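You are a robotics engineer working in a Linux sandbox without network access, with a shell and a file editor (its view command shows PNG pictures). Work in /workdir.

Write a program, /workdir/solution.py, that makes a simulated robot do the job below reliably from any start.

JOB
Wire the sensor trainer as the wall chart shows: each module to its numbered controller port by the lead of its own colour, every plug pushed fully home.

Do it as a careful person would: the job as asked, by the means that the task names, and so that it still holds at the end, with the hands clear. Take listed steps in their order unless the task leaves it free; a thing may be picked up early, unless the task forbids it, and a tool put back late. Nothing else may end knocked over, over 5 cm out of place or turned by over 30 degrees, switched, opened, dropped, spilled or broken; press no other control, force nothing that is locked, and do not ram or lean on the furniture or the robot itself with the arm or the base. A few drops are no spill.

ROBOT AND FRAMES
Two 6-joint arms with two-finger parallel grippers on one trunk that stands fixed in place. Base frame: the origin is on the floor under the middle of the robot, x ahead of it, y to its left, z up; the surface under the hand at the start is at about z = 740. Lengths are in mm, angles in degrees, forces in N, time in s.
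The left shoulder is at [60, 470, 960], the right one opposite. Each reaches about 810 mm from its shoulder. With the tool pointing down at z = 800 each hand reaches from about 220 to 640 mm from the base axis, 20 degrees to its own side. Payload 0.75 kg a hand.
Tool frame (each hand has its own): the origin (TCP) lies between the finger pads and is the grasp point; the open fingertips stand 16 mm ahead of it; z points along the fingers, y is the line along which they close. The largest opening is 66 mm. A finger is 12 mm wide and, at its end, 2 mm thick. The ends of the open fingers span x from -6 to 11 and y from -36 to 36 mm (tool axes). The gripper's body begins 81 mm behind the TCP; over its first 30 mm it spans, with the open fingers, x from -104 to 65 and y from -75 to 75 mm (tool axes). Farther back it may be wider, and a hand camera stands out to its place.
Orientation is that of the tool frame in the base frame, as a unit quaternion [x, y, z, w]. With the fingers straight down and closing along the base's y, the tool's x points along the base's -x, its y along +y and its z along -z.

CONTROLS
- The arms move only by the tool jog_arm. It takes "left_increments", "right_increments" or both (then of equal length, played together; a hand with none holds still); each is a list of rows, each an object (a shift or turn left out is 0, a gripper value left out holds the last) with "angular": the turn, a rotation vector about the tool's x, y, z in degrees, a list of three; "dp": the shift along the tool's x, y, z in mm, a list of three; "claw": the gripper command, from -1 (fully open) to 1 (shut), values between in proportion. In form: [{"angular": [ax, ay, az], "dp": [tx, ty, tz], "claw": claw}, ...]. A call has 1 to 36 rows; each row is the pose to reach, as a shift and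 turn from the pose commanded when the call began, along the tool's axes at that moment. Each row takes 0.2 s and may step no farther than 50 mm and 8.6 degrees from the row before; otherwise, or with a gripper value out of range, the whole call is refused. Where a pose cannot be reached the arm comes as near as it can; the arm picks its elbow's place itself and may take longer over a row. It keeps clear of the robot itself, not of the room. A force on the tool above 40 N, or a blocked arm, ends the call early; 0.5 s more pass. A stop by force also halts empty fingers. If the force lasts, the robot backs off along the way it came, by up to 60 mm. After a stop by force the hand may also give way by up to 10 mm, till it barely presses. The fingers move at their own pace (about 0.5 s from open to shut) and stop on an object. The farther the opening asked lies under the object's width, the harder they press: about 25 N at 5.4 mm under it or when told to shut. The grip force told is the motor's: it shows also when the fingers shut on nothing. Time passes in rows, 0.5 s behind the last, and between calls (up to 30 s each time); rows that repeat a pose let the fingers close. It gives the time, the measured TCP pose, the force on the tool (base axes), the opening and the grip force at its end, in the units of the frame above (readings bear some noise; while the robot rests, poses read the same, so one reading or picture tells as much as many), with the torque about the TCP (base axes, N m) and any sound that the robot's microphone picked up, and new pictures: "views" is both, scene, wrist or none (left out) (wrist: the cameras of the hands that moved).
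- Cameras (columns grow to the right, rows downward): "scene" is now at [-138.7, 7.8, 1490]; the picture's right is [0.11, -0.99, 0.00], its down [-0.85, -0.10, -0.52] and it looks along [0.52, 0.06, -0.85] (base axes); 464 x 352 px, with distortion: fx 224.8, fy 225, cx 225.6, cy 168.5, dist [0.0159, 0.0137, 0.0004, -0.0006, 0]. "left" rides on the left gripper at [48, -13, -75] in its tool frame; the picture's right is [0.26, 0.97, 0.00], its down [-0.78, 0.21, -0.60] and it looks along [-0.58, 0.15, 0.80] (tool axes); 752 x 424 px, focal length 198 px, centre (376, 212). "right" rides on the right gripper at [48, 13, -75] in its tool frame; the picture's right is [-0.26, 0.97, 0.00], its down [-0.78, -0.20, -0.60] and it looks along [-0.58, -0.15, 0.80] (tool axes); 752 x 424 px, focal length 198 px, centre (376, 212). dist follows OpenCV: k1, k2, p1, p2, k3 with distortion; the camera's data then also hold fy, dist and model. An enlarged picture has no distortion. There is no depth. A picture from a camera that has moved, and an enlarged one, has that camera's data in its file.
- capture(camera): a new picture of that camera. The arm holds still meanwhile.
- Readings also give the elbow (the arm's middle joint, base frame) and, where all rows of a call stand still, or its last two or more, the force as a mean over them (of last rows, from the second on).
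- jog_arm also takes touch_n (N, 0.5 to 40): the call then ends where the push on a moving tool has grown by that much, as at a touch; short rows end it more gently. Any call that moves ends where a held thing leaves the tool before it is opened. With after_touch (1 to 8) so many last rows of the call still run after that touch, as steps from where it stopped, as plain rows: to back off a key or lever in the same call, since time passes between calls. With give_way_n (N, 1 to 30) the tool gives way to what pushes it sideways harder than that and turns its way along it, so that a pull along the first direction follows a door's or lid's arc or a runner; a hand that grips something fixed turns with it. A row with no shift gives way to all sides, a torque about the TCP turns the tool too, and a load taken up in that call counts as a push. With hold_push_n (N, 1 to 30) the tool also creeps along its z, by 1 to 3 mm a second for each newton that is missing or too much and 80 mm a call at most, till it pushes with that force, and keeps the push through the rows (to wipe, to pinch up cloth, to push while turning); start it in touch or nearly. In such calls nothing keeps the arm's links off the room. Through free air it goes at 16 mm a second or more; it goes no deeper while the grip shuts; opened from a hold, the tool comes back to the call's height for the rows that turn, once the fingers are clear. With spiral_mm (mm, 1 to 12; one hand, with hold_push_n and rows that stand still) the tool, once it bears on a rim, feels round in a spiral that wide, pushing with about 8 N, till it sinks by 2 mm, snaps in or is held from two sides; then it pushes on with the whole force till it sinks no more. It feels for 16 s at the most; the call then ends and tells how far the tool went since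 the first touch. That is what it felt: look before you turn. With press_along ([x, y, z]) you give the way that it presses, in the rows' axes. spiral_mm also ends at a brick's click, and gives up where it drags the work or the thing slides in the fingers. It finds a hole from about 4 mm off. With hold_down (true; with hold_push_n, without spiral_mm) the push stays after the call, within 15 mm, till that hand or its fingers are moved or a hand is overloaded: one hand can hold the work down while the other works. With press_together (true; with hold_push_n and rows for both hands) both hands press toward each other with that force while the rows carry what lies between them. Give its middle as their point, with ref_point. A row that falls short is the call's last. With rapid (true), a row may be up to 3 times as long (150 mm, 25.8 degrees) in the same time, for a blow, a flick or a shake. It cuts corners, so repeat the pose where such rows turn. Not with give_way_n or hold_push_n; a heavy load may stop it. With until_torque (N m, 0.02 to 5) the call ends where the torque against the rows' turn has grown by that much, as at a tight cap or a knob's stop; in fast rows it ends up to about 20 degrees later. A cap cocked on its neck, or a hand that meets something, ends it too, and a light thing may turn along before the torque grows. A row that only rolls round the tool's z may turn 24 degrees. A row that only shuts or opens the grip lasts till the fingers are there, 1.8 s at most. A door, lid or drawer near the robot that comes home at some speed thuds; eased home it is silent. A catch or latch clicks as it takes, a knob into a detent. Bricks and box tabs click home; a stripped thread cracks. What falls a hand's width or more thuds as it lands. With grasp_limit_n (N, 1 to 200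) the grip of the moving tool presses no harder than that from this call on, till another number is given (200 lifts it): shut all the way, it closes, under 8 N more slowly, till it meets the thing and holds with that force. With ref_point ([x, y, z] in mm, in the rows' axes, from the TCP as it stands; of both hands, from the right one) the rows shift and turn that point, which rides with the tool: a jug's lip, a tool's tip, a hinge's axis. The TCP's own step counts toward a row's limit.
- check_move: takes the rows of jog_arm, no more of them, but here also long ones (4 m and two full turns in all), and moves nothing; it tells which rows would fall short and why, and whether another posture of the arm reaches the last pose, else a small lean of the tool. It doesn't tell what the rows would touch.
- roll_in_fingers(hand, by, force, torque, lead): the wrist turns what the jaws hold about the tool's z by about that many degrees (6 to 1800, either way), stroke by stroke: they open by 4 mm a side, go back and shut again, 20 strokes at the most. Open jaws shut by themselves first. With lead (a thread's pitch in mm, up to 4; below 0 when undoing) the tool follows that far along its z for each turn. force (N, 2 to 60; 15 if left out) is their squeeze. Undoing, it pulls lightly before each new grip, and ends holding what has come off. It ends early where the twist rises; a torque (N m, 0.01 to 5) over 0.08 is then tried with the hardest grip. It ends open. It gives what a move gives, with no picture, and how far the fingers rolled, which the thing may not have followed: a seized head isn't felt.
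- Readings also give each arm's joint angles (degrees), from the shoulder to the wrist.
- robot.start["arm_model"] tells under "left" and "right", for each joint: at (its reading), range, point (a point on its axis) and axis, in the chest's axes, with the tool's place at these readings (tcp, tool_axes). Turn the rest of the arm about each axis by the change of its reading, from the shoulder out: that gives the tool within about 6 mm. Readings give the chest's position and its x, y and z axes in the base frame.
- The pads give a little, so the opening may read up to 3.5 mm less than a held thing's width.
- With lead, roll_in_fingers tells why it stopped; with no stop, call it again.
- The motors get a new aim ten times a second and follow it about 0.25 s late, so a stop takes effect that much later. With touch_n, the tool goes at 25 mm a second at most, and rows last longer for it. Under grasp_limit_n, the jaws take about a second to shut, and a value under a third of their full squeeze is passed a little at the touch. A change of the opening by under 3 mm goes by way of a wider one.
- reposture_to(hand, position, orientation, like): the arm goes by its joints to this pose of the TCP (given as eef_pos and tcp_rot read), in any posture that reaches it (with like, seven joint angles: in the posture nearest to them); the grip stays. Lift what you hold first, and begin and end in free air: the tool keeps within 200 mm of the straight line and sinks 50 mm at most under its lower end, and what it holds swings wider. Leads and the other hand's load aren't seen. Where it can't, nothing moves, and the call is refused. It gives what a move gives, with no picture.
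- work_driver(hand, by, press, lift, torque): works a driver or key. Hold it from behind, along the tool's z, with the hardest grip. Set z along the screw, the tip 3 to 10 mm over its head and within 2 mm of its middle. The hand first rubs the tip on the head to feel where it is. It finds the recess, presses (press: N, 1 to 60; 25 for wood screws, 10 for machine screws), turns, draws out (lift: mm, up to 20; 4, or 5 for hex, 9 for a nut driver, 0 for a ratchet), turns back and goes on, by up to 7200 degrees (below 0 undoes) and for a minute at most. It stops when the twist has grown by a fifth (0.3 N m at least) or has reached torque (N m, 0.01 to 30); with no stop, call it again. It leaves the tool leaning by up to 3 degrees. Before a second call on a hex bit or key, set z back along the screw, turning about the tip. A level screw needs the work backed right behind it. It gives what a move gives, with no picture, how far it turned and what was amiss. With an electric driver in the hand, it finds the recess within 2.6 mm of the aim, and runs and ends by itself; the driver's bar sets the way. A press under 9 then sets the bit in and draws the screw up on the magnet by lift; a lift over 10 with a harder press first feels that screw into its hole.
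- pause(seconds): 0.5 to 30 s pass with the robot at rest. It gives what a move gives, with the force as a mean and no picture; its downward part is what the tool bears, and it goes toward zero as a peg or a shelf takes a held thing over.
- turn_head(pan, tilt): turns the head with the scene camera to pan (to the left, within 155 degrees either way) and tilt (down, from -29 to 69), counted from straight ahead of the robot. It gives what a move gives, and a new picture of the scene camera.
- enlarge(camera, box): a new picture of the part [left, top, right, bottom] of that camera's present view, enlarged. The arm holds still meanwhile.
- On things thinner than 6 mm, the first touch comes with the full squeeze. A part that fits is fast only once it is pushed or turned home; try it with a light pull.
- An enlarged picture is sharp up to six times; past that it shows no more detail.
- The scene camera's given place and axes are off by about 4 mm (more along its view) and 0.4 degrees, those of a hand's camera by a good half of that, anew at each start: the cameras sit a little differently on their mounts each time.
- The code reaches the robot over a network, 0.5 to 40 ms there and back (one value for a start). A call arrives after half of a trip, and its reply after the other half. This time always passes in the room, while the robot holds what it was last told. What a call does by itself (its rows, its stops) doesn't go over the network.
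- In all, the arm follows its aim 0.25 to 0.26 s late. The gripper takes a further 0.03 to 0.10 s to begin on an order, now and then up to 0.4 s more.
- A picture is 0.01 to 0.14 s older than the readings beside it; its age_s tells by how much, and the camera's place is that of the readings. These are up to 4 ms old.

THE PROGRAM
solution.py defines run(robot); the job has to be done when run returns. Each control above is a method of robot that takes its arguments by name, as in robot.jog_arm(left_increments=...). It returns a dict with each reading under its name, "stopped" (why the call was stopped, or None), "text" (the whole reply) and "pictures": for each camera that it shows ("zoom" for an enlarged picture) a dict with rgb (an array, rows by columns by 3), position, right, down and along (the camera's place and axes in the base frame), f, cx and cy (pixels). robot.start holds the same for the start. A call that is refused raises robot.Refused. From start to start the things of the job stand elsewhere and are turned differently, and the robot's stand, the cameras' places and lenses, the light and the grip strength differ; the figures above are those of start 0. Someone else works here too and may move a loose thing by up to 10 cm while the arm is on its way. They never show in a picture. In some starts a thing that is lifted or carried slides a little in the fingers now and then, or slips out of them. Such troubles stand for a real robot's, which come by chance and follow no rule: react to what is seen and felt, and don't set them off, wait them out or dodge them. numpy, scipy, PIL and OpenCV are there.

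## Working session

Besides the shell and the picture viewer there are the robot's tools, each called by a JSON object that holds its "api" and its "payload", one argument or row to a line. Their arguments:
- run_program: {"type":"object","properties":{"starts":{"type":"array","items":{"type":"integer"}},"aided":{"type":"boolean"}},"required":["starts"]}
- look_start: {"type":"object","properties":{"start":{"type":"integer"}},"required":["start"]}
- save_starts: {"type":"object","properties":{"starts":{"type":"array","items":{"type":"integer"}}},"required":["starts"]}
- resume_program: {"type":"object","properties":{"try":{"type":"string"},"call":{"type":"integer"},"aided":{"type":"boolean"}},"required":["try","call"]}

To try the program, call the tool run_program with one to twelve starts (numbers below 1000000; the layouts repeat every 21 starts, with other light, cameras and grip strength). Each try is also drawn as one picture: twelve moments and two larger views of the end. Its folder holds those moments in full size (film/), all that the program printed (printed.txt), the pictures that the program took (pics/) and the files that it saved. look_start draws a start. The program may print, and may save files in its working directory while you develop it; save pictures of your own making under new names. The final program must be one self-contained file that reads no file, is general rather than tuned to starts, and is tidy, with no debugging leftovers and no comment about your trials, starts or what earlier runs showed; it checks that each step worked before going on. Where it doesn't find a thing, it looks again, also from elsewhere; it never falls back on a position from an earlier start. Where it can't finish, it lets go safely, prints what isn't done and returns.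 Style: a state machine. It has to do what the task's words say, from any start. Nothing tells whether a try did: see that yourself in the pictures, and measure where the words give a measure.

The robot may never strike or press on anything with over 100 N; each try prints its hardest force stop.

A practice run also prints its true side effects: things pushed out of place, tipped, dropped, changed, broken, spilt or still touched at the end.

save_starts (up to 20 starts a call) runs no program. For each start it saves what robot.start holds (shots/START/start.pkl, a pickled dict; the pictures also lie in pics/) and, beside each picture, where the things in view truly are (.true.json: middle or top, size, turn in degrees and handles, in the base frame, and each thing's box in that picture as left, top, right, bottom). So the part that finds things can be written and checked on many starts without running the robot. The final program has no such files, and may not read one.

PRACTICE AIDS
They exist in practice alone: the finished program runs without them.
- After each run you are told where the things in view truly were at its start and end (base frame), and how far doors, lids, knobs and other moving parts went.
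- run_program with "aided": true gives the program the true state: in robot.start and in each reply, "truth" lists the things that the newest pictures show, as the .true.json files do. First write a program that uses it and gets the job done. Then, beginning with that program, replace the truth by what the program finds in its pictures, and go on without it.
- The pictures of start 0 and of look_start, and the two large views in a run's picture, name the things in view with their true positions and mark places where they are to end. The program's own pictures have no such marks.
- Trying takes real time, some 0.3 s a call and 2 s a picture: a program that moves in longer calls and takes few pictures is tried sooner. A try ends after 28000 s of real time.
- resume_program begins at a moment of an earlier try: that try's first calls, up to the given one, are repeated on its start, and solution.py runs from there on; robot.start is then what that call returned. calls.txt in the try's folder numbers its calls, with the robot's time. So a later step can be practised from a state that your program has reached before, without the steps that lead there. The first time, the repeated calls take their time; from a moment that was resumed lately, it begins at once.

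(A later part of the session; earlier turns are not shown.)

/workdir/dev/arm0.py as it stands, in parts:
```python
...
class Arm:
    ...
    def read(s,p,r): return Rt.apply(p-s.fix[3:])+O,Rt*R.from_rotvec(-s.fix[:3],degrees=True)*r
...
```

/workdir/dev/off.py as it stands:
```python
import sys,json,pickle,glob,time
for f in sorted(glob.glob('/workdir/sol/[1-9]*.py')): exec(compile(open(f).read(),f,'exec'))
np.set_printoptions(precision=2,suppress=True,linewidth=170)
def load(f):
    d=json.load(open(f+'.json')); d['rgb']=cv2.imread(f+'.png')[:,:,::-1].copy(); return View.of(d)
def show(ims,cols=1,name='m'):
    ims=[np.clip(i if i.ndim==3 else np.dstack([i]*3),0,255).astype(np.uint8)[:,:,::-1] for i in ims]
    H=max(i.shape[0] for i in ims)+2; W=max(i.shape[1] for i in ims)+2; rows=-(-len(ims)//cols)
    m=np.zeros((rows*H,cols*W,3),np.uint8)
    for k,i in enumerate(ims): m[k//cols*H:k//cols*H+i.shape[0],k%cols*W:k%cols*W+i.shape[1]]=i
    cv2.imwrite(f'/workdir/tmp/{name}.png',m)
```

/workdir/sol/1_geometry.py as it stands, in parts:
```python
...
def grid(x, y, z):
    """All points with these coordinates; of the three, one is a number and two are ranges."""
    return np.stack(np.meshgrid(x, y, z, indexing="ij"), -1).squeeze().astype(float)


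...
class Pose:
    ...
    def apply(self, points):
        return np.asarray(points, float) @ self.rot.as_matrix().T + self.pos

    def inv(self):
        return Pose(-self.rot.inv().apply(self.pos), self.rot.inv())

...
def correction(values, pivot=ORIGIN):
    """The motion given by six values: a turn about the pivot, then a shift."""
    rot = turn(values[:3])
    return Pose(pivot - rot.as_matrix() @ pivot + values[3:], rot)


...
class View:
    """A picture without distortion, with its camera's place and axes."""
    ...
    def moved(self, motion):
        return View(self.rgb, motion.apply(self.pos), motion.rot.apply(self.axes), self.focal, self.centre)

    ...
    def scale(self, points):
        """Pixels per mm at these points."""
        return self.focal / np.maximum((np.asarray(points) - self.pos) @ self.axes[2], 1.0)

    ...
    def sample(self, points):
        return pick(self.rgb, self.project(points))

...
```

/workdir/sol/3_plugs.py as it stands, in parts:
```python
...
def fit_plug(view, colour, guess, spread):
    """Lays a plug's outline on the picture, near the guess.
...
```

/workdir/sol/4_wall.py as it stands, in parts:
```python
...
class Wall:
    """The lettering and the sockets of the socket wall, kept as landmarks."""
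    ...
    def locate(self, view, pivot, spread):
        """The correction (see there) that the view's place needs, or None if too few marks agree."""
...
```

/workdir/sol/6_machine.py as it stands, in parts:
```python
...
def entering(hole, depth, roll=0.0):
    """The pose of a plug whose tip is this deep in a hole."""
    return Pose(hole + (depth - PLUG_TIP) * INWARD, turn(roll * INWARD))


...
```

```bash
cd /workdir; head -150 runs/013_start0/printed.txt | cut -c1-230; python3 dev/f2.py
```

```text
0 STUDY 0
mount [ 2.81 -0.86 -4.76]
mount [ 0.08 -0.91  4.48]
holes 12 [ 0.08 -0.01  0.29 -5.54 -1.52  6.19] 0.19108429435269159
chart ['red', 'yellow', 'blue', 'green', 'white', 'orange'] [2 3 4 1 6 5] [0.98 0.97 0.98 0.99 0.97 0.97] [0.53 0.61 0.11 0.35 0.67 0.71]
10 CHOOSE 5.6
   locate 18 18 18 med 0.09 [-0.02 -0.   -0.05 -0.18  0.09  0.38]
   locate 20 20 20 med 0.05 [ 0.01  0.03 -0.02  0.12 -0.01 -0.  ]
  plugs [('blue', -70, 33, 0, 1.25), ('blue', -70, 85, 0, 1.24), ('yellow', -70, 321, 0, 1.24), ('yellow', -70, 269, 0, 1.23), ('red', -70, 203, 0, 1.23), ('red', -70, 151, 0, 1.22), ('orange', -70, -203, 0, 1.24), ('orange', -70,
  seats []
  task Socket(colour='blue', name='port 4', y=-18, wired=False, tries=1) [-69.88  32.95   6.  ] right 22 0 True
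12 APPROACH 5.6 blue port 4
   13 settle right [-89.36  31.77  64.32] err [-1.14 -1.18  0.19] [-0.17 -0.02 -0.05] F [ 0.2 -0.2  1.8] gap 22.1 [-0.07  0.39 -0.75  0.17  0.17 -0.23]
   locate 8 9 9 med 0.12 [ 3.46  2.43 -3.49 -3.59 -8.76 -6.58]
   fix right [ 3.46  2.43 -3.49] [-3.59 -8.76 -6.58]
   15 settle right [-89.33  32.66  60.66] err [-1.11 -0.29 -3.48] [-0.32  0.53  0.09] F [ -7.3 -12.5   1.5] gap 22.1 [ 0.   -0.6   0.66 -0.34 -0.56  0.34]
   locate 10 10 10 med 0.13 [ 0.01 -0.3   0.29 -0.68 -0.26 -1.21]
   fix right [ 3.48  2.14 -3.19] [-4.26 -9.02 -7.79]
   plug 0.92 [-70.18  32.91   5.12] [1.   0.   0.04] moved [-0.3  -0.04 -0.88]
17 GRASP 16.5 blue port 4
   18 settle right [-71.44  37.51  29.05] err [ 3.08  4.63 11.8 ] [ 1.15 -0.74  0.23] F [-1.4 -2.1  2.4] gap 22.1 [ 0.05  0.    1.19 -0.24 -0.13  0.5 ]
   plug 0.88 [-71.51  33.2    5.15] [1.   0.   0.03] moved [-1.32  0.29  0.03]
   heel off [ 4.99  4.32 11.32]
19 RELEASE 18.8 blue port 4
   20 move right [-124.56   36.82  133.35] err [0.05 0.39 2.44] [ 0.21 -0.51  0.17] F [ 6.8 13.3 -0.7] gap 22.1
20 CHOOSE 20.6 blue port 4
   locate 18 18 18 med 0.09 [-0.02  0.01 -0.05 -0.22  0.07  0.39]
   locate 20 20 20 med 0.05 [ 0.01  0.03 -0.02  0.1  -0.03 -0.01]
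  plugs [('blue', -70, 33, 0, 1.25), ('yellow', -70, 321, 0, 1.25), ('blue', -70, 85, 0, 1.24), ('yellow', -70, 269, 0, 1.23), ('red', -70, 203, 0, 1.23), ('red', -70, 151, 0, 1.22), ('orange', -70, -203, 0, 1.24), ('orange', -70,
  seats []
  task Socket(colour='white', name='port 6', y=-90, wired=False, tries=1) [ -67.97 -269.02    6.  ] right 22 0 True
23 APPROACH 22.7 white port 6
   24 settle right [ -85.62 -269.59   64.93] err [ 0.68 -0.57  0.8 ] [ 0.21 -0.22 -0.01] F [1.1 1.  2.7] gap 22.1 [ 0.17  0.16 -0.14  0.04  0.33  0.04]
   locate 3 5 5 med 0.04 [ 0.07 -1.48 -2.15  0.04 -1.76  2.91]
   fix right [ 3.63  0.6  -5.3 ] [ -4.22 -10.79  -4.88]
   plug 0.93 [ -71.58 -268.57    7.42] [1.   0.   0.01] moved [-3.61  0.44  1.42]
26 GRASP 27.6 white port 6
   27 settle right [ -74.21 -266.72   20.95] err [1.7  1.86 1.4 ] [ 0.01 -0.29  0.13] F [-4.7 -2.5  2.9] gap 22.1 [-0.14 -0.02  0.36  0.12 -0.1  -0.05]
   plug 0.92 [ -72.1  -267.45    6.81] [1. 0. 0.] moved [-0.52  1.13 -0.61]
   heel off [3.27 0.84 1.96]
28 RELEASE 29.8 white port 6
   29 move right [-126.11 -265.43  124.75] err [0.41 1.32 1.44] [-0.18 -0.33 -0.15] F [ 5.7  3.3 -3.4] gap 22.1
29 CHOOSE 31.6 white port 6
   locate 18 18 18 med 0.09 [-0.01  0.01 -0.04 -0.19  0.07  0.37]
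   locate 20 20 20 med 0.05 [ 0.02  0.04 -0.01  0.09 -0.01  0.01]
  plugs [('blue', -70, 33, 0, 1.25), ('yellow', -70, 321, 0, 1.24), ('blue', -70, 85, 0, 1.24), ('yellow', -70, 269, 0, 1.23), ('red', -70, 203, 0, 1.23), ('red', -70, 151, 0, 1.22), ('orange', -70, -203, 0, 1.24), ('orange', -70,
  seats []
  task Socket(colour='red', name='port 2', y=54, wired=False, tries=1) [-69.79 151.1    6.  ] left 22 0 True
32 APPROACH 33.4 red port 2
   33 settle left [-88.89 151.07  64.39] err [-0.76 -0.02  0.25] [ 0.22 -0.02 -0.21] F [ 0.2 -0.5  3. ] gap 21.9 [-0.11  0.06 -0.06  0.13 -0.13  0.07]
   locate 10 9 9 med 0.05 [-2.17  0.51  0.28 -2.48 -7.82 -5.26]
   fix left [-2.17  0.51  0.28] [-2.48 -7.82 -5.26]
   35 settle left [-87.26 151.5   64.44] err [0.87 0.4  0.31] [-0.07  0.   -0.03] F [ 1.  -0.7  1.8] gap 21.9 [ 0.14  0.02  0.04 -0.11  0.07  0.22]
   locate 12 12 12 med 0.07 [-0.02 -0.01 -0.09 -0.07 -0.02 -0.44]
   fix left [-2.19  0.5   0.18] [-2.54 -7.84 -5.69]
   plug 0.88 [-70.87 151.14   6.38] [ 1.   -0.    0.02] moved [-1.08  0.04  0.38]
37 GRASP 40.8 red port 2
   38 settle left [-75.54 149.89  19.3 ] err [-0.34 -1.25  0.79] [-0.34  0.11  0.03] F [-5.2  5.1  3. ] gap 21.9 [-0.02  0.09  0.05 -0.44  0.09  0.21]
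   plug 0.83 [-71.8  150.75   6.59] [ 1. -0. -0.] moved [-0.92 -0.39  0.21]
   heel off [-0.18 -0.56  1.2 ]
   41 move left [-74.55 149.34  48.3 ] err [ 0.09 -0.64  0.8 ] [-0.13  0.    0.09] F [ 0.9 -0.7 -3.8] gap 10.8
   held 0.71 [ 1.89  0.24 11.4 ] tilt 24.9 yaw 0.4 tip [-22.61   0.43  22.76] toe [ 8.18 -0.32 -1.27]
42 CARRY 45.4 red port 2
   43 settle left [-46.93  53.61  39.97] err [-1.84 -0.18  0.84] [-0.06  0.07  0.12] F [-7.6  8.9  0.4] gap 10.8 [-0.14  0.31 -0.44 -0.02  0.03 -0.29]
43 AIM 48.1 red port 2
   locate 14 14 14 med 0.11 [-0.01 -0.3  -0.45 -0.52 -0.23 -0.49]
   fix left [-2.19  0.21 -0.27] [-3.06 -8.07 -6.18]
   45 settle left [-43.15  53.33  38.48] err [-0.06 -0.46 -0.65] [-0.35  0.26  0.42] F [-8.5  8.8  1.8] gap 10.8 [ 0.06 -0.14  0.24 -0.38 -0.06 -0.23]
   held 0.75 [ 1.72  0.34 11.64] tilt 24.4 yaw 0.6 tip [-22.86   0.62  22.81] toe [ 7.92 -0.47 -1.17]
   hole [ 0.   -0.01  0.05] tip [-13.72   0.07  -0.16]
   47 settle left [-32.84  54.4   40.99] err [0.41 0.71 1.63] [-0.04  0.12 -0.27] F [-7.2 10.8  1.1] gap 10.8 [ 0.14  0.29 -0.22 -0.26  0.05  0.51]
   tip [-2.61  0.56  1.56]
   48 settle left [-33.55  53.21  39.68] err [-0.3  -0.48  0.32] [ 0.13 -0.35  0.01] F [-9.8  9.7  1.4] gap 10.8 [-0.16  0.04 -0.12  0.48  0.08 -0.38]
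   tip [-3.23 -0.45  0.51]
   held 0.72 [ 1.53  0.39 12.05] tilt 24.1 yaw 0.5 tip [-23.11   0.64  23.08] toe [ 7.58 -0.51 -0.91]
49 ENTER 53.5 red port 2
   50 move left [-29.58  51.16  36.58] err [-8.05 -2.47 -3.09] [0.16 0.65 0.37] F [-16.2  15.5   3.8] gap 10.8
   tip [ 0.81 -2.24 -3.44]
   held 0.71 [ 0.41  0.87 14.01] tilt 15.5 yaw 1.1 tip [-25.61   1.38  21.2 ] toe [ 5.72 -0.99 -0.44]
   52 move left [-45.9   49.06  35.78] err [-0.28 -1.91 -1.23] [-0.14  0.16  0.05] F [  9.  -12.4  -3. ] gap 10.8
52 AIM 56.2 red port 2
   locate 14 14 14 med 0.09 [-0.06 -0.08 -0.05  0.11 -0.25  0.5 ]
   fix left [-2.26  0.13 -0.33] [-2.95 -8.32 -5.69]
   54 settle left [-43.74  53.38  40.58] err [-0.38  0.18 -1.08] [0.09 0.03 0.  ] F [-10.4  10.7   1.1] gap 10.8 [-0.03 -0.06 -0.1   0.04  0.06 -0.06]
   held 0.64 [ 1.5   0.44 11.73] tilt 17.7 yaw 0.9 tip [-24.23   0.85  19.92] toe [ 7.48 -0.64 -2.07]
   hole [ 0.    0.63 -0.27] tip [-15.74   0.1    0.22]
   56 settle left [-31.73  53.63  39.68] err [ 0.41 -0.6   0.32] [-0.3  -0.17 -0.09] F [-10.6  10.7   1.4] gap 10.8 [ 0.02  0.2  -0.37 -0.04  0.53 -0.01]
   tip [-2.56 -0.71  0.41]
   57 settle left [-32.23  53.94  40.08] err [-0.09 -0.3   0.72] [-0.19 -0.06 -0.08] F [-9.9 11.7  2. ] gap 10.8 [ 0.    0.25 -0.37 -0.06  0.31  0.02]
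   tip [-3.07 -0.38  0.75]
   58 settle left [-32.04  53.24  39.08] err [ 0.1  -1.   -0.28] [-0.09  0.05  0.05] F [-9.4 11.2  0.5] gap 10.8 [-0.03 -0.31  0.57 -0.11 -0.24  0.01]
   tip [-2.91 -0.99 -0.3 ]
   59 settle left [-31.92  54.54  38.79] err [ 0.22  0.3  -0.58] [-0.11  0.05  0.16] F [-9.7 10.5  2.4] gap 10.8 [ 0.06 -0.01 -0.09 -0.08  0.12 -0.12]
   tip [-2.79  0.36 -0.6 ]
   held 0.67 [ 0.35  0.81 14.  ] tilt 14.3 yaw 0.2 tip [-25.81   0.88  20.69] toe [ 5.68 -0.81 -0.63]
60 ENTER 65.3 red port 2
   61 move left [-25.32  54.55  40.79] err [-4.19  0.71 -0.59] [0.43 0.67 0.6 ] F [-11.3  10.   -2.5] gap 10.8
   tip [ 4.64  1.13 -0.94]
61 PUSH 66.7 red port 2
   62 press left [  6.31  90.23 142.24] err [ 22.27  35.68 101.45] [-1.25 -3.41  3.6 ] F [11.  -9.8 -1.2] gap 10.8
   push 8 tip [ 36.93  38.43 102.27]
   63 press left [  9.04  92.69 144.44] err [ 25.    38.14 103.66] [-0.64 -4.35  3.34] F [-6.6  1.2 -5.3] gap 10.8
   push 13 tip [ 39.86  40.9  105.01]
   64 press left [ 10.56  93.87 145.24] err [ 26.52  39.32 104.46] [-0.28 -5.04  3.16] F [-15.6   1.6  -7.2] gap 10.8
   push 18 tip [ 41.52  42.07 106.19]
   held 0.66 [ 1.94  0.28 12.33] tilt 27.1 yaw -0.2 tip [-22.11   0.17  24.61] toe [ 7.85 -0.24 -0.12]
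   67 move left [-45.62  95.87 144.14] err [ 0.14  0.81 -1.38] [ 0.33 -0.24  0.09] F [  9.7 -10.6  -0.5] gap 10.8
67 AIM 79.7 red port 2
   locate 26 26 26 med 0.12 [-0.13  0.13 -0.24 -0.52 -0.17  0.22]
   fix left [-2.38  0.27 -0.57] [-3.48 -8.49 -5.46]
   69 settle left [-43.95  54.01  39.2 ] err [-0.07 -0.33 -0.38] [-0.06 -0.11 -0.02] F [-7.7  9.9  1.7] gap 10.8 [-0.04 -0.01 -0.09  0.13  0.17 -0.16]
   held 0.72 [ 1.49  0.38 13.25] tilt 25.7 yaw -0.6 tip [-22.84   0.08  24.96] toe [ 7.05 -0.32  0.32]
   hole [ 0.   -0.82  1.02] tip [-13.52   0.49  -0.28]
   71 settle left [-34.27  52.59  42.4 ] err [ 0.13 -0.17  0.79] [0.18 0.16 0.17] F [-8.7  8.7  0.5] gap 10.8 [-0.01 -0.25  0.7  -0.14 -0.7   0.15]
   tip [-2.91 -0.03  0.71]
   held 0.82 [ 1.8   0.38 12.68] tilt 26.8 yaw 0.0 tip [-22.31   0.4   24.83] toe [ 7.57 -0.39  0.07]
72 ENTER 84.0 red port 2
   73 move left [-24.17  52.17  41.2 ] err [-2.07 -0.64  0.05] [0.19 0.41 0.17] F [-8.2  7.4  3. ] gap 10.8
   tip [ 6.84 -0.51 -0.16]
73 PUSH 85.7 red port 2
   heard snap stopped None
   74 press left [-18.07  51.79  41.1 ] err [-1.06 -0.37 -0.1 ] [ 0.46 -0.37 -0.47] F [-9.1 -3.   1.9] gap 10.8
   push 8 tip [13.02 -1.04 -0.06]
   held 0.78 [ 1.75  0.43 12.81] tilt 26.1 yaw 0.3 tip [-22.49   0.58  24.7 ] toe [ 7.46 -0.48  0.07]
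76 RELEASE 89.1 red port 2
   78 move left [-74.58  52.15 141.5 ] err [-0.81 -0.34 -0.93] [ 0.14 -0.11 -0.08] F [ 7.5 -9.8 -2.4] gap 17.7
78 CHOOSE 92.4 red port 2
   locate 17 17 17 med 0.09 [-0.02 -0.01 -0.04 -0.19  0.09  0.33]
   locate 20 20 20 med 0.05 [ 0.02  0.04 -0.    0.05  0.05  0.  ]
  plugs [('blue', -70, 33, 0, 1.25), ('yellow', -70, 321, 0, 1.24), ('blue', -70, 85, 0, 1.24), ('yellow', -70, 269, 0, 1.23), ('red', -70, 201, 36, 1.21), ('orange', -70, -203, 0, 1.24), ('orange', -70, -151, 0, 1.23), ('white', 
  seats [(54, 13.0, 0.0)]
  task Socket(colour='blue', name='its module', y=170, wired=False, tries=1) [-69.74  85.13   6.  ] left 22 0 True
81 APPROACH 94.4 blue its module
   82 settle left [-87.47  85.32  63.84] err [ 0.61  0.19 -0.29] [ 0.04  0.1  -0.12] F [ 1.4 -1.4  1.7] gap 21.9 [ 0.09 -0.09  0.14 -0.14 -0.05  0.31]
   locate 9 9 9 med 0.09 [ 0.17  0.28  0.51  0.27  0.13 -0.61]
   fix left [-2.21  0.53 -0.05] [-3.21 -8.35 -6.07]
   plug 0.90 [-70.72  84.91   6.01] [1.   0.   0.02] moved [-0.98 -0.22  0.01]
84 GRASP 100.1 blue its module
   85 settle left [-74.9   84.66  18.93] err [ 0.15 -0.25  0.79] [ 0.22 -0.34 -0.33] F [-7.1  5.9  4. ] gap 21.6 [-0.11  0.07 -0.07  0.47  0.02 -0.03]
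   plug 0.80 [-71.17  84.54   5.76] [ 1.   -0.    0.02] moved [-0.45 -0.37 -0.25]
   heel off [-0.42  0.13  1.66]
   88 move left [-74.42  83.51  46.73] err [-0.2  -0.14 -0.3 ] [ 0.36  0.24 -0.05] F [ 2.8 -4.1 -4.4] gap 10.8
   held 0.74 [ 1.63  0.36 11.76] tilt 23.7 yaw 0.5 tip [-23.08   0.6   22.63] toe [ 7.78 -0.45 -1.2 ]
89 CARRY 104.7 blue its module
   90 settle left [-45.36 169.57  39.45] err [-0.12 -0.09  0.03] [0.23 0.12 0.13] F [-6.3  5.4  1. ] gap 10.8 [-0.07 -0.12  0.28 -0.03 -0.46 -0.01]
90 AIM 107.3 blue its module
   locate 8 8 8 med 0.12 [ 0.01 -0.82  0.16  1.3   1.21  0.22]
   fix left [-2.2  -0.29  0.09] [-1.9  -7.15 -5.86]
   held 0.72 [ 0.62  0.66 13.83] tilt 21.1 yaw -0.2 tip [-24.56   0.57  23.56] toe [ 6.03 -0.64  0.  ]
   hole [0.   0.34 0.29] tip [-12.96   1.52   0.55]
left full rms [0.27 0.18] [-0.09 -0.2  -0.16  1.97 -1.28 -0.63 -0.62 -1.62 -7.46 -0.01 -0.02  0.04 -0.1  -0.42  0.03 -0.    0.08 -0.19  0.   -0.38  0.    0.71 -0.13 -0.27]
left nograv rms [0.37 0.18] [-0.1   0.02 -0.21  1.94 -1.19 -0.85 -1.25 -2.28 -4.8  -0.    0.01 -0.15 -0.25 -0.51  0.04  0.    0.   -0.   -0.   -0.   -0.    0.   -0.   -0.  ]
    s/039_left.png [-0.23 -0.06] [0.06 0.11]
    s/041_left.png [-0.02  0.03] [0.07 0.1 ]
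    s/050_left.png [0.01 0.14] [0.24 0.12]
    s/061_left.png [ 0.12 -0.26] [0.29 0.15]
    s/079_left.png [ 0.01 -0.08] [0.17 0.14]
    s/097_left.png [0.11 0.01] [0.14 0.11]
    s/106_left.png [-0.37 -0.23] [0.23 0.11]
    s/368_left.png [0.09 0.14] [0.15 0.15]
    s/377_left.png [0.03 0.15] [0.16 0.1 ]
    s/393_left.png [ 0.53 -0.12] [0.09 0.12]
    s/401_left.png [-0.06  0.06] [0.04 0.03]
    s/418_left.png [0.24 0.05] [0.06 0.18]
    s/509_left.png [ 0.25 -0.  ] [0.09 0.09]
    s/517_left.png [-0.01 -0.01] [0.51 0.13]
    s/739_left.png [0.27 0.24] [0.35 0.06]
    s/747_left.png [-0.23  0.18] [0.5  0.11]
    s/762_left.png [-0.94  0.24] [0.2  0.15]
    s/770_left.png [-0.29 -0.01] [0.53 0.1 ]
left joints+shift rms [0.4  0.17] [-0.17 -0.37 -0.1   1.94 -1.22 -0.7  -2.71 -2.08 -8.84  0.    0.   -0.   -0.   -0.    0.   -0.   -0.   -0.   -0.   -0.    0.    0.   -0.   -0.  ]
left joints rms [0.7  0.98] [ 0.04  0.36  0.13  2.09 -1.88 -0.43  0.   -0.   -0.   -0.    0.    0.   -0.   -0.    0.   -0.    0.    0.   -0.   -0.   -0.    0.   -0.    0.  ]
right full rms [0.41 0.26] [-1.38  0.76 -0.6   3.88 -0.73  1.82 -6.57 -7.69 -3.6   0.06  0.14 -0.23  0.17 -0.71 -0.    0.    0.2  -0.21  0.    0.19  0.   -1.4   0.2  -3.37]
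right nograv rms [0.49 0.31] [-1.39  0.37 -0.33  3.82 -0.98  2.48 -7.11 -8.15 -0.76  0.25  0.18 -0.86  0.19 -0.67 -0.   -0.    0.   -0.   -0.   -0.   -0.    0.    0.   -0.  ]
    /015_right.png [ 0.1  -0.08] [0.8  0.11]
    /017_right.png [0.3  0.12] [0.33 0.25]
    /028_right.png [-0.02  0.06] [0.18 0.08]
    /124_right.png [-0.64  0.02] [0.82 0.11]
    /141_right.png [-0.06  0.09] [0.18 0.1 ]
    /150_right.png [-0.52 -0.09] [0.76 0.17]
    /161_right.png [-0.37 -0.39] [0.63 0.09]
    /180_right.png [0.02 0.14] [0.16 0.12]
    /207_right.png [-0.27  0.33] [0.07 0.08]
    /216_right.png [-0.12  0.03] [0.8  0.17]
    /233_right.png [-0.46 -0.27] [0.11 0.2 ]
    /263_right.png [-0.24 -0.31] [0.3  0.14]
    /293_right.png [-0.2 -0.2] [0.22 0.22]
    /323_right.png [ 0.01 -0.37] [0.16 0.11]
    /353_right.png [-0.2   0.23] [0.36 0.13]
    /429_right.png [-0.25 -0.06] [0.14 0.11]
    /464_right.png [-0.14 -0.22] [0.05 0.19]
    /493_right.png [-0.42 -0.06] [0.2  0.16]
    /537_right.png [-0.06  0.05] [0.09 0.23]
    /567_right.png [-0.1   0.78] [0.11 0.17]
    /569_right.png [-0.13 -0.03] [0.09 0.19]
    /596_right.png [0.21 0.26] [0.33 0.21]
    /604_right.png [0.28 0.11] [0.37 0.12]
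    /615_right.png [0.65 0.27] [0.62 0.28]
    /624_right.png [ 0.11 -0.37] [0.07 0.1 ]
    /633_right.png [-0.08 -0.14] [0.19 0.11]
    /653_right.png [0.07 0.2 ] [0.45 0.15]
    /655_right.png [0.14 0.24] [0.2  0.18]
    /670_right.png [ 0.25 -0.31] [0.18 0.13]
    /678_right.png [0.25 0.11] [0.24 0.15]
    /689_right.png [-0.17 -0.51] [0.48 0.27]
    /700_right.png [-0.3  -0.26] [0.16 0.24]
    /702_right.png [-0.13  0.02] [0.04 0.16]
    /710_right.png [ 0.32 -0.02] [0.43 0.12]
    /719_right.png [ 0.08 -0.21] [0.09 0.14]
    /728_right.png [ 0.18 -0.02] [0.19 0.17]
    /790_right.png [0.08 0.4 ] [0.14 0.2 ]
    /824_right.png [ 0.12 -0.21] [0.16 0.23]
    /851_right.png [0.28 0.3 ] [0.19 0.18]
    /880_right.png [0.14 0.37] [0.11 0.21]
244 [ -4.13 -12.31  -4.78]
272 [ -3.8  -12.88  -3.95]
302 [ -4.02 -12.96  -4.76]
332 [ -3.77 -12.97  -3.94]
right joints+shift rms [0.56 0.32] [-1.47  0.13 -0.38  3.86 -0.66  1.5  -8.22 -7.03 -3.68  0.    0.   -0.    0.   -0.    0.   -0.    0.   -0.   -0.   -0.    0.    0.    0.   -0.  ]
right joints rms [2.96 0.93] [-1.28 -0.42  1.13  4.13 -0.52  2.38 -0.   -0.    0.   -0.   -0.    0.    0.   -0.    0.    0.   -0.   -0.   -0.    0.    0.   -0.   -0.   -0.  ]
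```

```bash
cd /workdir; ls runs/013_start0 | head -20; ls runs/013_start0/pics | head -40; ls runs/013_start0/film; ls dev; python3 - <<'E'
import pickle
s=pickle.load(open('/workdir/shots/0/start.pkl','rb'))
print(s['arm_model']['left'])
print(s.keys())
E
```

```text
calls.txt
d017.jpg
d019.jpg
d026.jpg
d028.jpg
d037.jpg
d039.jpg
d042.jpg
d046.jpg
d049.jpg
d051.jpg
d055.jpg
d060.jpg
d066.jpg
d070.jpg
d072.jpg
d076.jpg
d084.jpg
d086.jpg
d089.jpg
000_left.json
000_left.png
000_right.json
000_right.png
000_scene.json
000_scene.png
002_left.json
002_left.png
004_right.json
004_right.png
005_scene.json
005_scene.png
006_zoom.json
006_zoom.png
007_zoom.json
007_zoom.png
008_zoom.json
008_zoom.png
009_zoom.json
009_zoom.png
010_zoom.json
010_zoom.png
011_zoom.json
011_zoom.png
012_zoom.json
012_zoom.png
015_right.json
015_right.png
017_right.json
017_right.png
018_zoom.json
018_zoom.png
020_zoom.json
020_zoom.png
024_zoom.json
024_zoom.png
025_zoom.json
025_zoom.png
028_right.json
028_right.png
00_0s.png
01_39s.png
02_80s.png
03_122s.png
04_174s.png
05_241s.png
06_300s.png
07_423s.png
08_581s.png
09_718s.png
10_847s.png
11_962s.png
am0.py
arm0.py
ba1.py
ba2.py
base.py
e1.py
e10.py
e2.py
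e3.py
e3h.py
e4.py
e5.py
e6.py
e7.py
e8.py
e9.py
f1.py
f2.py
f3.py
f4.py
f5.py
f6.py
f7.py
f8.py
f9.py
fing.py
geo.py
id1.py
kin.py
off.py
plug0.py
reach.py
reach2.py
reach3.py
rect1.py
t1.py
t2.py
t3.py
t4.py
t5.py
vis0.py
{'at': [60.11, 12.8, 0.0, 67.92, -0.08, 100.21, 59.84], 'range': [[-175.0, 175.0], [-104.0, 70.0], [0.0, 0.0], [2.0, 178.0], [-175.0, 175.0], [-105.0, 126.0], [-175.0, 175.0]], 'point': [[60.0, 470.0, -48.0], [60.0, 470.0, 0.0], [60.0, 470.0, 0.0], [122.1, 362.0, 279.3], [220.4, 190.9, 311.6], [269.6, 105.3, 327.7], [268.9, 106.9, 223.0]], 'axis': [[0.0, 0.0, -1.0], [0.867, 0.4984, 0.0], [0.0, 0.0, 0.0], [0.867, 0.4984, 0.0], [-0.4918, 0.8556, -0.1612], [0.8669, 0.4986, 0.0014], [0.0069, -0.0149, 0.9999]], 'slides': [False, False, False, False, False, False, False], 'tcp': [268.3, 108.3, 128.0], 'tool_axes': [[-1.0, 0.0035, 0.0062], [0.0036, 0.9999, 0.0149], [-0.0061, 0.0149, -0.9999]]}
dict_keys(['stopped', 'text', 'clock', 'left_eef_pos', 'left_tcp_rot', 'left_contact_force', 'left_ft_torque', 'left_finger_gap', 'left_finger_force', 'left_joint angles', 'left_elbow', 'right_eef_pos', 'right_tcp_rot', 'right_contact_force', 'right_ft_torque', 'right_finger_gap', 'right_finger_force', 'right_joint angles', 'right_elbow', 'chest position', 'chest axes', 'head pan, tilt', 'pictures', 'arm_model'])
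```

View /workdir/runs/013_start0/film/03_122s.png

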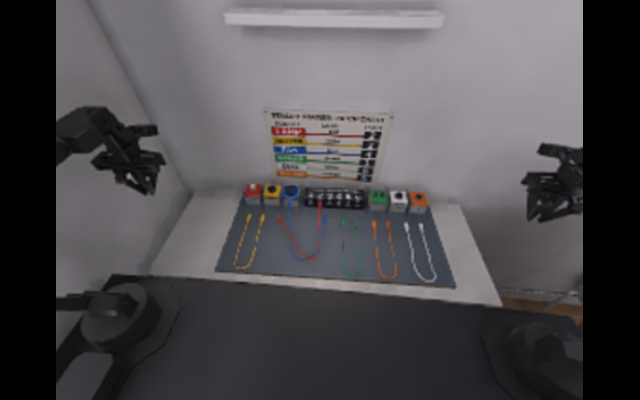

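View /workdir/runs/013_start0/d046.jpg

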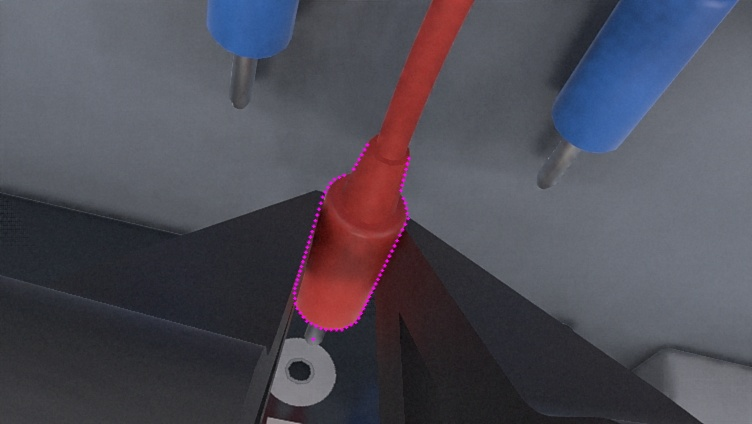

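View /workdir/runs/013_start0/pics/039_left.png

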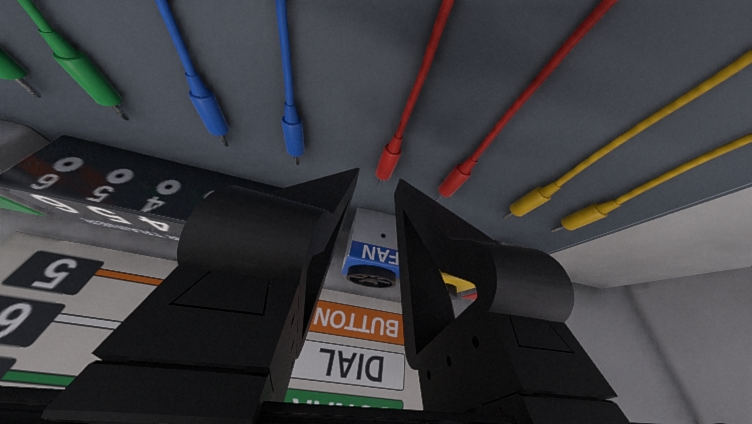

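```bash
cd /workdir; grep -n "zoom\|enlarge" runs/013_start0/calls.txt | head -8; grep -c . runs/013_start0/calls.txt; grep "CHOOSE\|seats" runs/013_start0/printed.txt | cut -c1-200 | tail -12; cat > dev/g1.py <<'E'
exec(open('/workdir/dev/off.py').read())
vs,tp,tq=pickle.load(open('runs/013_start0/wall.pkl','rb'))
TR=Pose(tp,Rotation.from_quat(tq))
wall=Wall([View(*v) for v in vs])
zs=[f[:-5] for f in sorted(glob.glob('runs/013_start0/pics/*_zoom.json'),key=lambda f:int(f.split('/')[-1].split('_')[0])) if json.load(open(f))['position'][2]>1400]
zs=zs[5:]
print(len(zs))
S=[]
for k in range(0,len(zs),2):
    V=[]
    for f,ys in zip(zs[k:k+2],((-25,385),(-385,25))):
        v=load(f).moved(TR.inv()); pv=np.array([0,np.mean(ys),0])
        x=wall.locate(v,pv,np.array([0.2,0.2,2,6,6,0.5]))
        V.append(v.moved(correction(x,pv)))
    S.append((zs[k],[(v.rgb.astype(np.uint8),v.pos,v.axes,v.focal,v.centre) for v in V]))
pickle.dump(S,open('tmp/surveys.pkl','wb'))
E
python3 dev/g1.py | tail -5
```

```text
6:6 5.6 s enlarge
7:7 5.8 s enlarge
8:8 5.8 s enlarge
9:9 5.9 s enlarge
10:10 6.0 s enlarge
11:11 8.1 s enlarge
12:12 8.4 s enlarge
17:17 16.7 s enlarge
856
706 CHOOSE 793.9 green port 1
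  seats [(320, 13.0, 0.0), (54, 13.0, 0.0), (-54, 13.0, 0.0), (245, 13.0, 0.0), (18, 13.0, 0.0), (-170, 13.0, 0.0), (90, 13.0, 0.0), (170, 13.0, 0.0), (-90, 13.0, 0.0)]
732 CHOOSE 828.6 blue port 4
  seats [(320, 13.0, 0.0), (54, 13.0, 0.0), (-54, 13.0, 0.0), (245, 13.0, 0.0), (18, 13.0, 0.0), (-170, 13.0, 0.0), (90, 13.0, 0.0), (170, 13.0, 0.0), (-18, 13.0, 0.0), (-90, 13.0, 0.0)]
767 CHOOSE 865.5 orange its module
  seats [(320, 13.0, 0.0), (54, 13.0, 0.0), (-54, 13.0, 0.0), (245, 13.0, 0.0), (18, 13.0, 0.0), (-170, 13.0, 0.0), (90, 13.0, 0.0), (170, 13.0, 0.0), (-18, 13.0, 0.0), (-90, 13.0, 0.0)]
793 CHOOSE 893.5 white its module
  seats [(320, 13.0, 0.0), (54, 13.0, 0.0), (-54, 13.0, 0.0), (245, 13.0, 0.0), (18, 13.0, 0.0), (-170, 13.0, 0.0), (90, 13.0, 0.0), (170, 13.0, 0.0), (-18, 13.0, 0.0), (-90, 13.0, 0.0)]
822 CHOOSE 926.4 white its module
  seats [(320, 13.0, 0.0), (54, 13.0, 0.0), (-54, 13.0, 0.0), (245, 13.0, 0.0), (18, 13.0, 0.0), (-170, 13.0, 0.0), (90, 13.0, 0.0), (170, 13.0, 0.0), (-18, 13.0, 0.0), (-90, 13.0, 0.0)]
853 CHOOSE 959.7 orange its module
  seats [(320, 13.0, 0.0), (54, 13.0, 0.0), (-54, 13.0, 0.0), (245, 13.0, 0.0), (18, 13.0, 0.0), (-170, 13.0, 0.0), (90, 13.0, 0.0), (170, 13.0, 0.0), (-18, 13.0, 0.0), (-90, 13.0, 0.0)]
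   locate 16 15 15 med 0.06 [ 0.02  0.02 -0.04 -0.86 -0.09 -0.02]
   locate 13 12 12 med 0.07 [-0.   -0.   -0.08 -0.79  0.08  0.23]
   locate 16 15 15 med 0.06 [ 0.03  0.02 -0.03 -0.9  -0.1  -0.02]
   locate 13 12 12 med 0.07 [-0.01 -0.   -0.09 -0.82  0.06  0.22]
   locate 16 15 15 med 0.05 [ 0.02  0.01 -0.04 -0.96 -0.1  -0.02]
```

```bash
cd /workdir; cat > dev/g2.py <<'E'
exec(open('/workdir/dev/off.py').read())
S=pickle.load(open('tmp/surveys.pkl','rb'))
SO=[('red',320),('red',54),('yellow',245),('yellow',18),('blue',170),('blue',-18),('green',-170),('green',90),('white',-245),('white',-90),('orange',-320),('orange',-54)]
ims=[]
for name,vs in S[::3]+S[-1:]:
    V=[View(v[0].astype(np.float32),*v[1:]) for v in vs]
    out=[];t=time.time()
    for c,y in SO:
        v=V[y<0]
        p,sh=fit_plug(v,c,entering(np.array([0,y,28.]),12),np.array([2,2,4,.3,.3]))
        out.append('%5.1f/%.2f'%(p.apply((27,0,0))[0],sh))
    print(name[-10:],' '.join(out),'%.1f'%(time.time()-t))
for v in V:
    im=cv2.resize(v.rgb,None,fx=2,fy=2,interpolation=cv2.INTER_CUBIC); ims.append(im*1.4)
print(V[0].rgb.shape,V[0].scale(np.array([0,100,28])))
show(ims,1)
E
python3 dev/g2.py
```

```text
s/011_zoom  12.0/0.00  12.0/0.00  11.7/0.06  11.6/0.04  12.0/0.00  12.0/0.00  12.0/0.00  12.0/0.00   7.5/0.16  16.0/0.21  11.5/0.06  11.8/0.02 0.6
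s/093_zoom  12.0/0.00  14.1/0.63  11.3/0.05  10.6/0.03  12.0/0.00  12.0/0.00  12.0/0.00  12.0/0.00   7.5/0.15  15.9/0.21  11.9/0.04  12.0/0.00 0.6
s/176_zoom  11.3/0.03  14.1/0.79  10.0/0.02  12.0/0.00  14.3/0.62  12.0/0.00  12.0/0.00  11.3/0.02   7.6/0.15  15.8/0.21  10.8/0.01  14.2/0.66 0.8
s/260_zoom  12.0/0.00  13.9/0.72  11.5/0.05  12.0/0.00  14.1/0.59  12.0/0.00  13.8/0.62  10.9/0.03   7.2/0.13  15.1/0.78  11.8/0.04  13.9/0.59 0.8
s/349_zoom  11.6/0.03  13.9/0.71  11.9/0.02  12.0/0.00  14.1/0.65   6.4/0.02  14.1/0.65  12.0/0.00   7.6/0.15  15.0/0.83  11.0/0.09  14.0/0.62 0.9
s/415_zoom  13.9/0.63  13.6/0.71  13.8/0.64   9.3/0.02  14.1/0.64  12.0/0.00  14.0/0.64  12.0/0.00   7.1/0.19  15.1/0.82  11.4/0.07  14.0/0.58 0.9
s/490_zoom  13.7/0.59  13.6/0.68  13.6/0.62  12.0/0.00  14.1/0.63  12.0/0.00  14.1/0.65  11.7/0.01   7.7/0.09  15.0/0.82  12.0/0.00  13.8/0.57 0.8
s/562_zoom  14.0/0.66  13.4/0.69  13.9/0.63  13.6/0.64  13.8/0.67  12.0/0.00  13.8/0.71  12.0/0.00   6.7/0.12  15.1/0.81  11.9/0.03  13.8/0.61 1.0
s/667_zoom  13.8/0.62  13.6/0.70  13.9/0.60  14.2/0.66  14.0/0.64   5.3/0.02  13.9/0.72  12.0/0.00   7.2/0.10  15.0/0.80  12.0/0.00  13.3/0.66 1.0
s/758_zoom  13.9/0.61  13.5/0.69  14.0/0.65  13.9/0.62  13.8/0.58  13.3/0.02  13.9/0.57  14.2/0.64   7.6/0.08  15.1/0.79  12.0/0.00  13.4/0.66 1.0
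s/848_zoom  13.9/0.67  13.5/0.71  13.8/0.60  13.6/0.65  13.5/0.65  13.8/0.58  13.8/0.60  14.2/0.71   7.6/0.11  14.9/0.79  11.5/0.05  13.7/0.61 0.9
s/909_zoom  13.8/0.60  13.5/0.68  13.7/0.64  13.5/0.66  14.0/0.67  13.6/0.56  13.7/0.67  14.0/0.66   8.7/0.15  15.0/0.79  11.3/0.01  13.8/0.62 1.0
(354, 464, 3) 0.94540624160794
```

View /workdir/tmp/m.png

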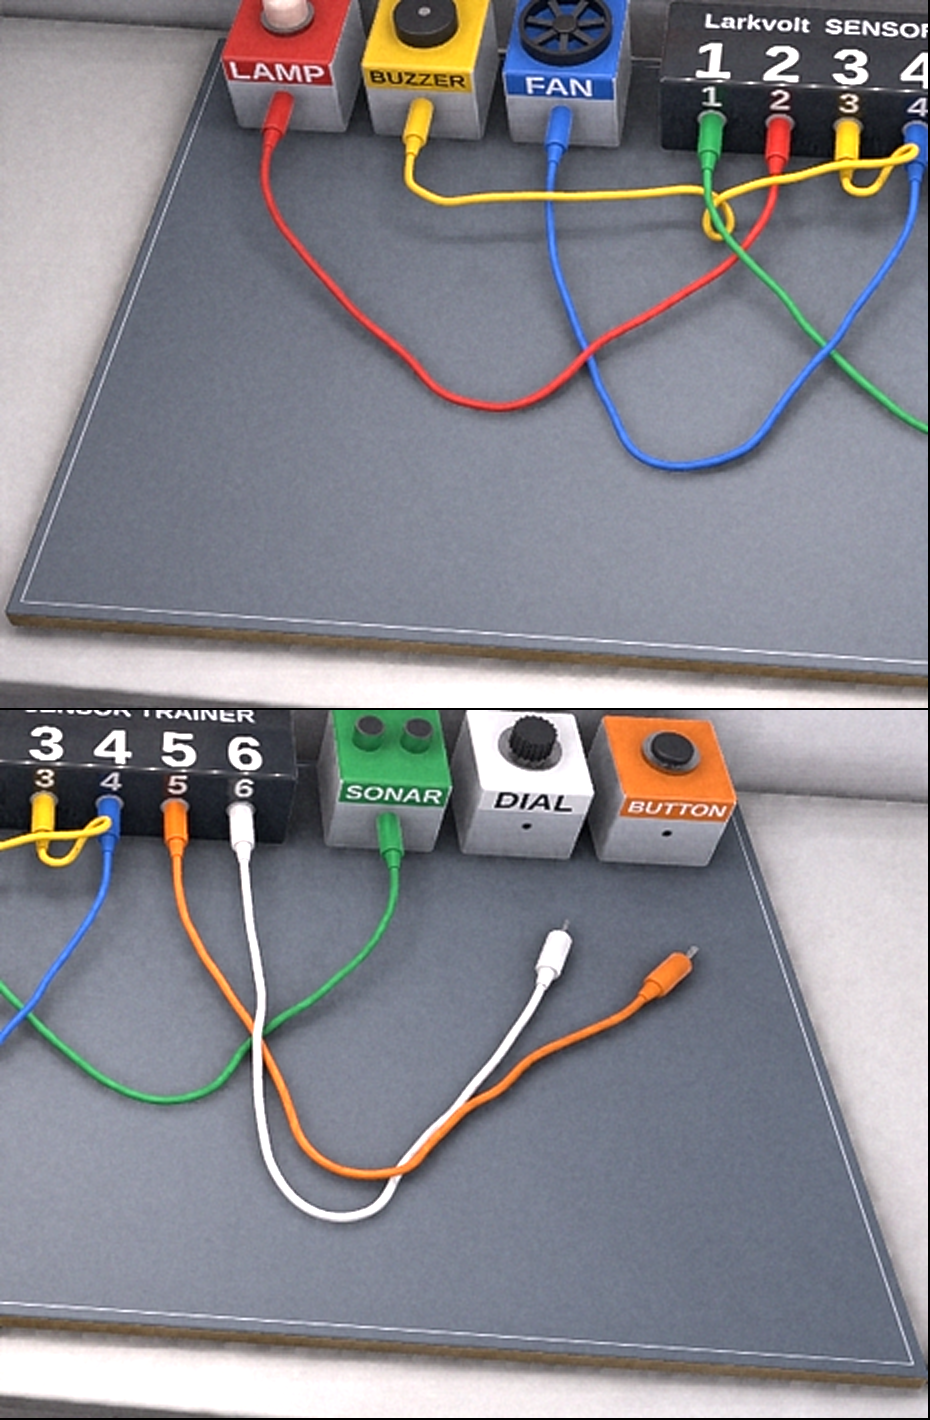

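```bash
cd /workdir; cat > dev/g3.py <<'E'
exec(open('/workdir/dev/off.py').read())
S=pickle.load(open('tmp/surveys.pkl','rb'))
ims=[];last=None
for name,vs in S:
    V=[View(v[0].astype(np.float32),*v[1:]) for v in vs]
    im=np.hstack([V[0].sample(grid(np.arange(20,-300,-1.4),np.arange(380,0,-1.4),6)),V[1].sample(grid(np.arange(20,-300,-1.4),np.arange(0,-380,-1.4),6))])*1.3
    if last is not None and (np.abs(im-last).max(2)>60).sum()<500: continue
    last=im; im=np.ascontiguousarray(im.clip(0,255).astype(np.uint8)); cv2.putText(im,name[-8:-5],(5,220),0,.6,(255,255,255),2); ims.append(im)
show(ims,3)
E
python3 dev/g3.py; grep "task" runs/013_start0/printed.txt | cut -c1-150
```

```text
  task Socket(colour='blue', name='port 4', y=-18, wired=False, tries=1) [-69.88  32.95   6.  ] right 22 0 True
  task Socket(colour='white', name='port 6', y=-90, wired=False, tries=1) [ -67.97 -269.02    6.  ] right 22 0 True
  task Socket(colour='red', name='port 2', y=54, wired=False, tries=1) [-69.79 151.1    6.  ] left 22 0 True
  task Socket(colour='blue', name='its module', y=170, wired=False, tries=1) [-69.74  85.13   6.  ] left 22 0 True
  task Socket(colour='green', name='port 1', y=90, wired=False, tries=1) [-70.02 -33.     6.  ] right 22 0 False
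  task Socket(colour='orange', name='port 5', y=-54, wired=False, tries=1) [ -69.74 -150.94    6.  ] right 22 0 True
  task Socket(colour='green', name='its module', y=-170, wired=False, tries=1) [-69.97 -85.     6.  ] right 22 0 True
  task Socket(colour='white', name='port 6', y=-90, wired=False, tries=2) [ -68.07 -269.04    6.  ] right 22 0 True
  task Socket(colour='white', name='its module', y=-245, wired=False, tries=1) [ -67.45 -322.87    6.  ] right 22 0 True
  task Socket(colour='orange', name='its module', y=-320, wired=False, tries=1) [ -63.38 -204.12    6.  ] right 22 0 True
  task Socket(colour='white', name='its module', y=-245, wired=False, tries=2) [ -80.34 -261.3     6.  ] right 22 0 True
  task Socket(colour='orange', name='its module', y=-320, wired=False, tries=2) [ -81.77 -319.21    6.  ] right 22 0 True
  task Socket(colour='green', name='port 1', y=90, wired=False, tries=2) [-83.92  -9.87   6.  ] right 22 0 False
  task Socket(colour='yellow', name='its module', y=245, wired=False, tries=1) [-70.32 320.83   6.  ] left 22 0 True
  task Socket(colour='red', name='its module', y=320, wired=False, tries=1) [-69.18 202.84   6.  ] left 22 0 True
  task Socket(colour='yellow', name='port 3', y=18, wired=False, tries=1) [-66.51 265.22   6.  ] left 22 -10 True
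  task Socket(colour='orange', name='its module', y=-320, wired=False, tries=3) [ -91.39 -295.05    6.  ] right 22 0 True
  task Socket(colour='white', name='its module', y=-245, wired=False, tries=3) [ -68.49 -252.22    6.  ] right 22 0 True
  task Socket(colour='green', name='port 1', y=90, wired=False, tries=3) [-83.04 -11.43   6.  ] right 22 0 False
  task Socket(colour='yellow', name='port 3', y=18, wired=False, tries=2) [-66.38 266.55   6.  ] left 22 -10 True
  task Socket(colour='white', name='its module', y=-245, wired=False, tries=4) [ -68.8  -251.16    6.  ] right 22 0 True
  task Socket(colour='orange', name='its module', y=-320, wired=False, tries=4) [ -78.65 -321.74    6.  ] right 22 0 True
  task Socket(colour='blue', name='port 4', y=-18, wired=False, tries=2) [-70.37  31.36   6.  ] right 27 0 True
  task Socket(colour='green', name='port 1', y=90, wired=False, tries=4) [-82.51 -10.27   6.  ] right 27 30 True
  task Socket(colour='blue', name='port 4', y=-18, wired=False, tries=3) [-86.35 -50.17   6.  ] right 18 10 True
  task Socket(colour='blue', name='port 4', y=-18, wired=False, tries=4) [-82.88 -24.24   6.  ] right 22 10 True
  task Socket(colour='green', name='port 1', y=90, wired=False, tries=5) [-83.84  31.97   6.  ] left 22 0 True
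  task Socket(colour='blue', name='port 4', y=-18, wired=False, tries=5) [-74.05 -21.29   6.  ] left 22 -20 True
  task Socket(colour='orange', name='its module', y=-320, wired=False, tries=5) [ -90.66 -310.09    6.  ] right 22 0 True
  task Socket(colour='white', name='its module', y=-245, wired=False, tries=5) [ -74.71 -251.62    6.  ] right 22 0 True
  task Socket(colour='white', name='its module', y=-245, wired=False, tries=6) [ -73.66 -250.46    6.  ] right 22 0 True
  task Socket(colour='orange', name='its module', y=-320, wired=False, tries=6) [ -83.03 -325.06    6.  ] right 22 0 True
```

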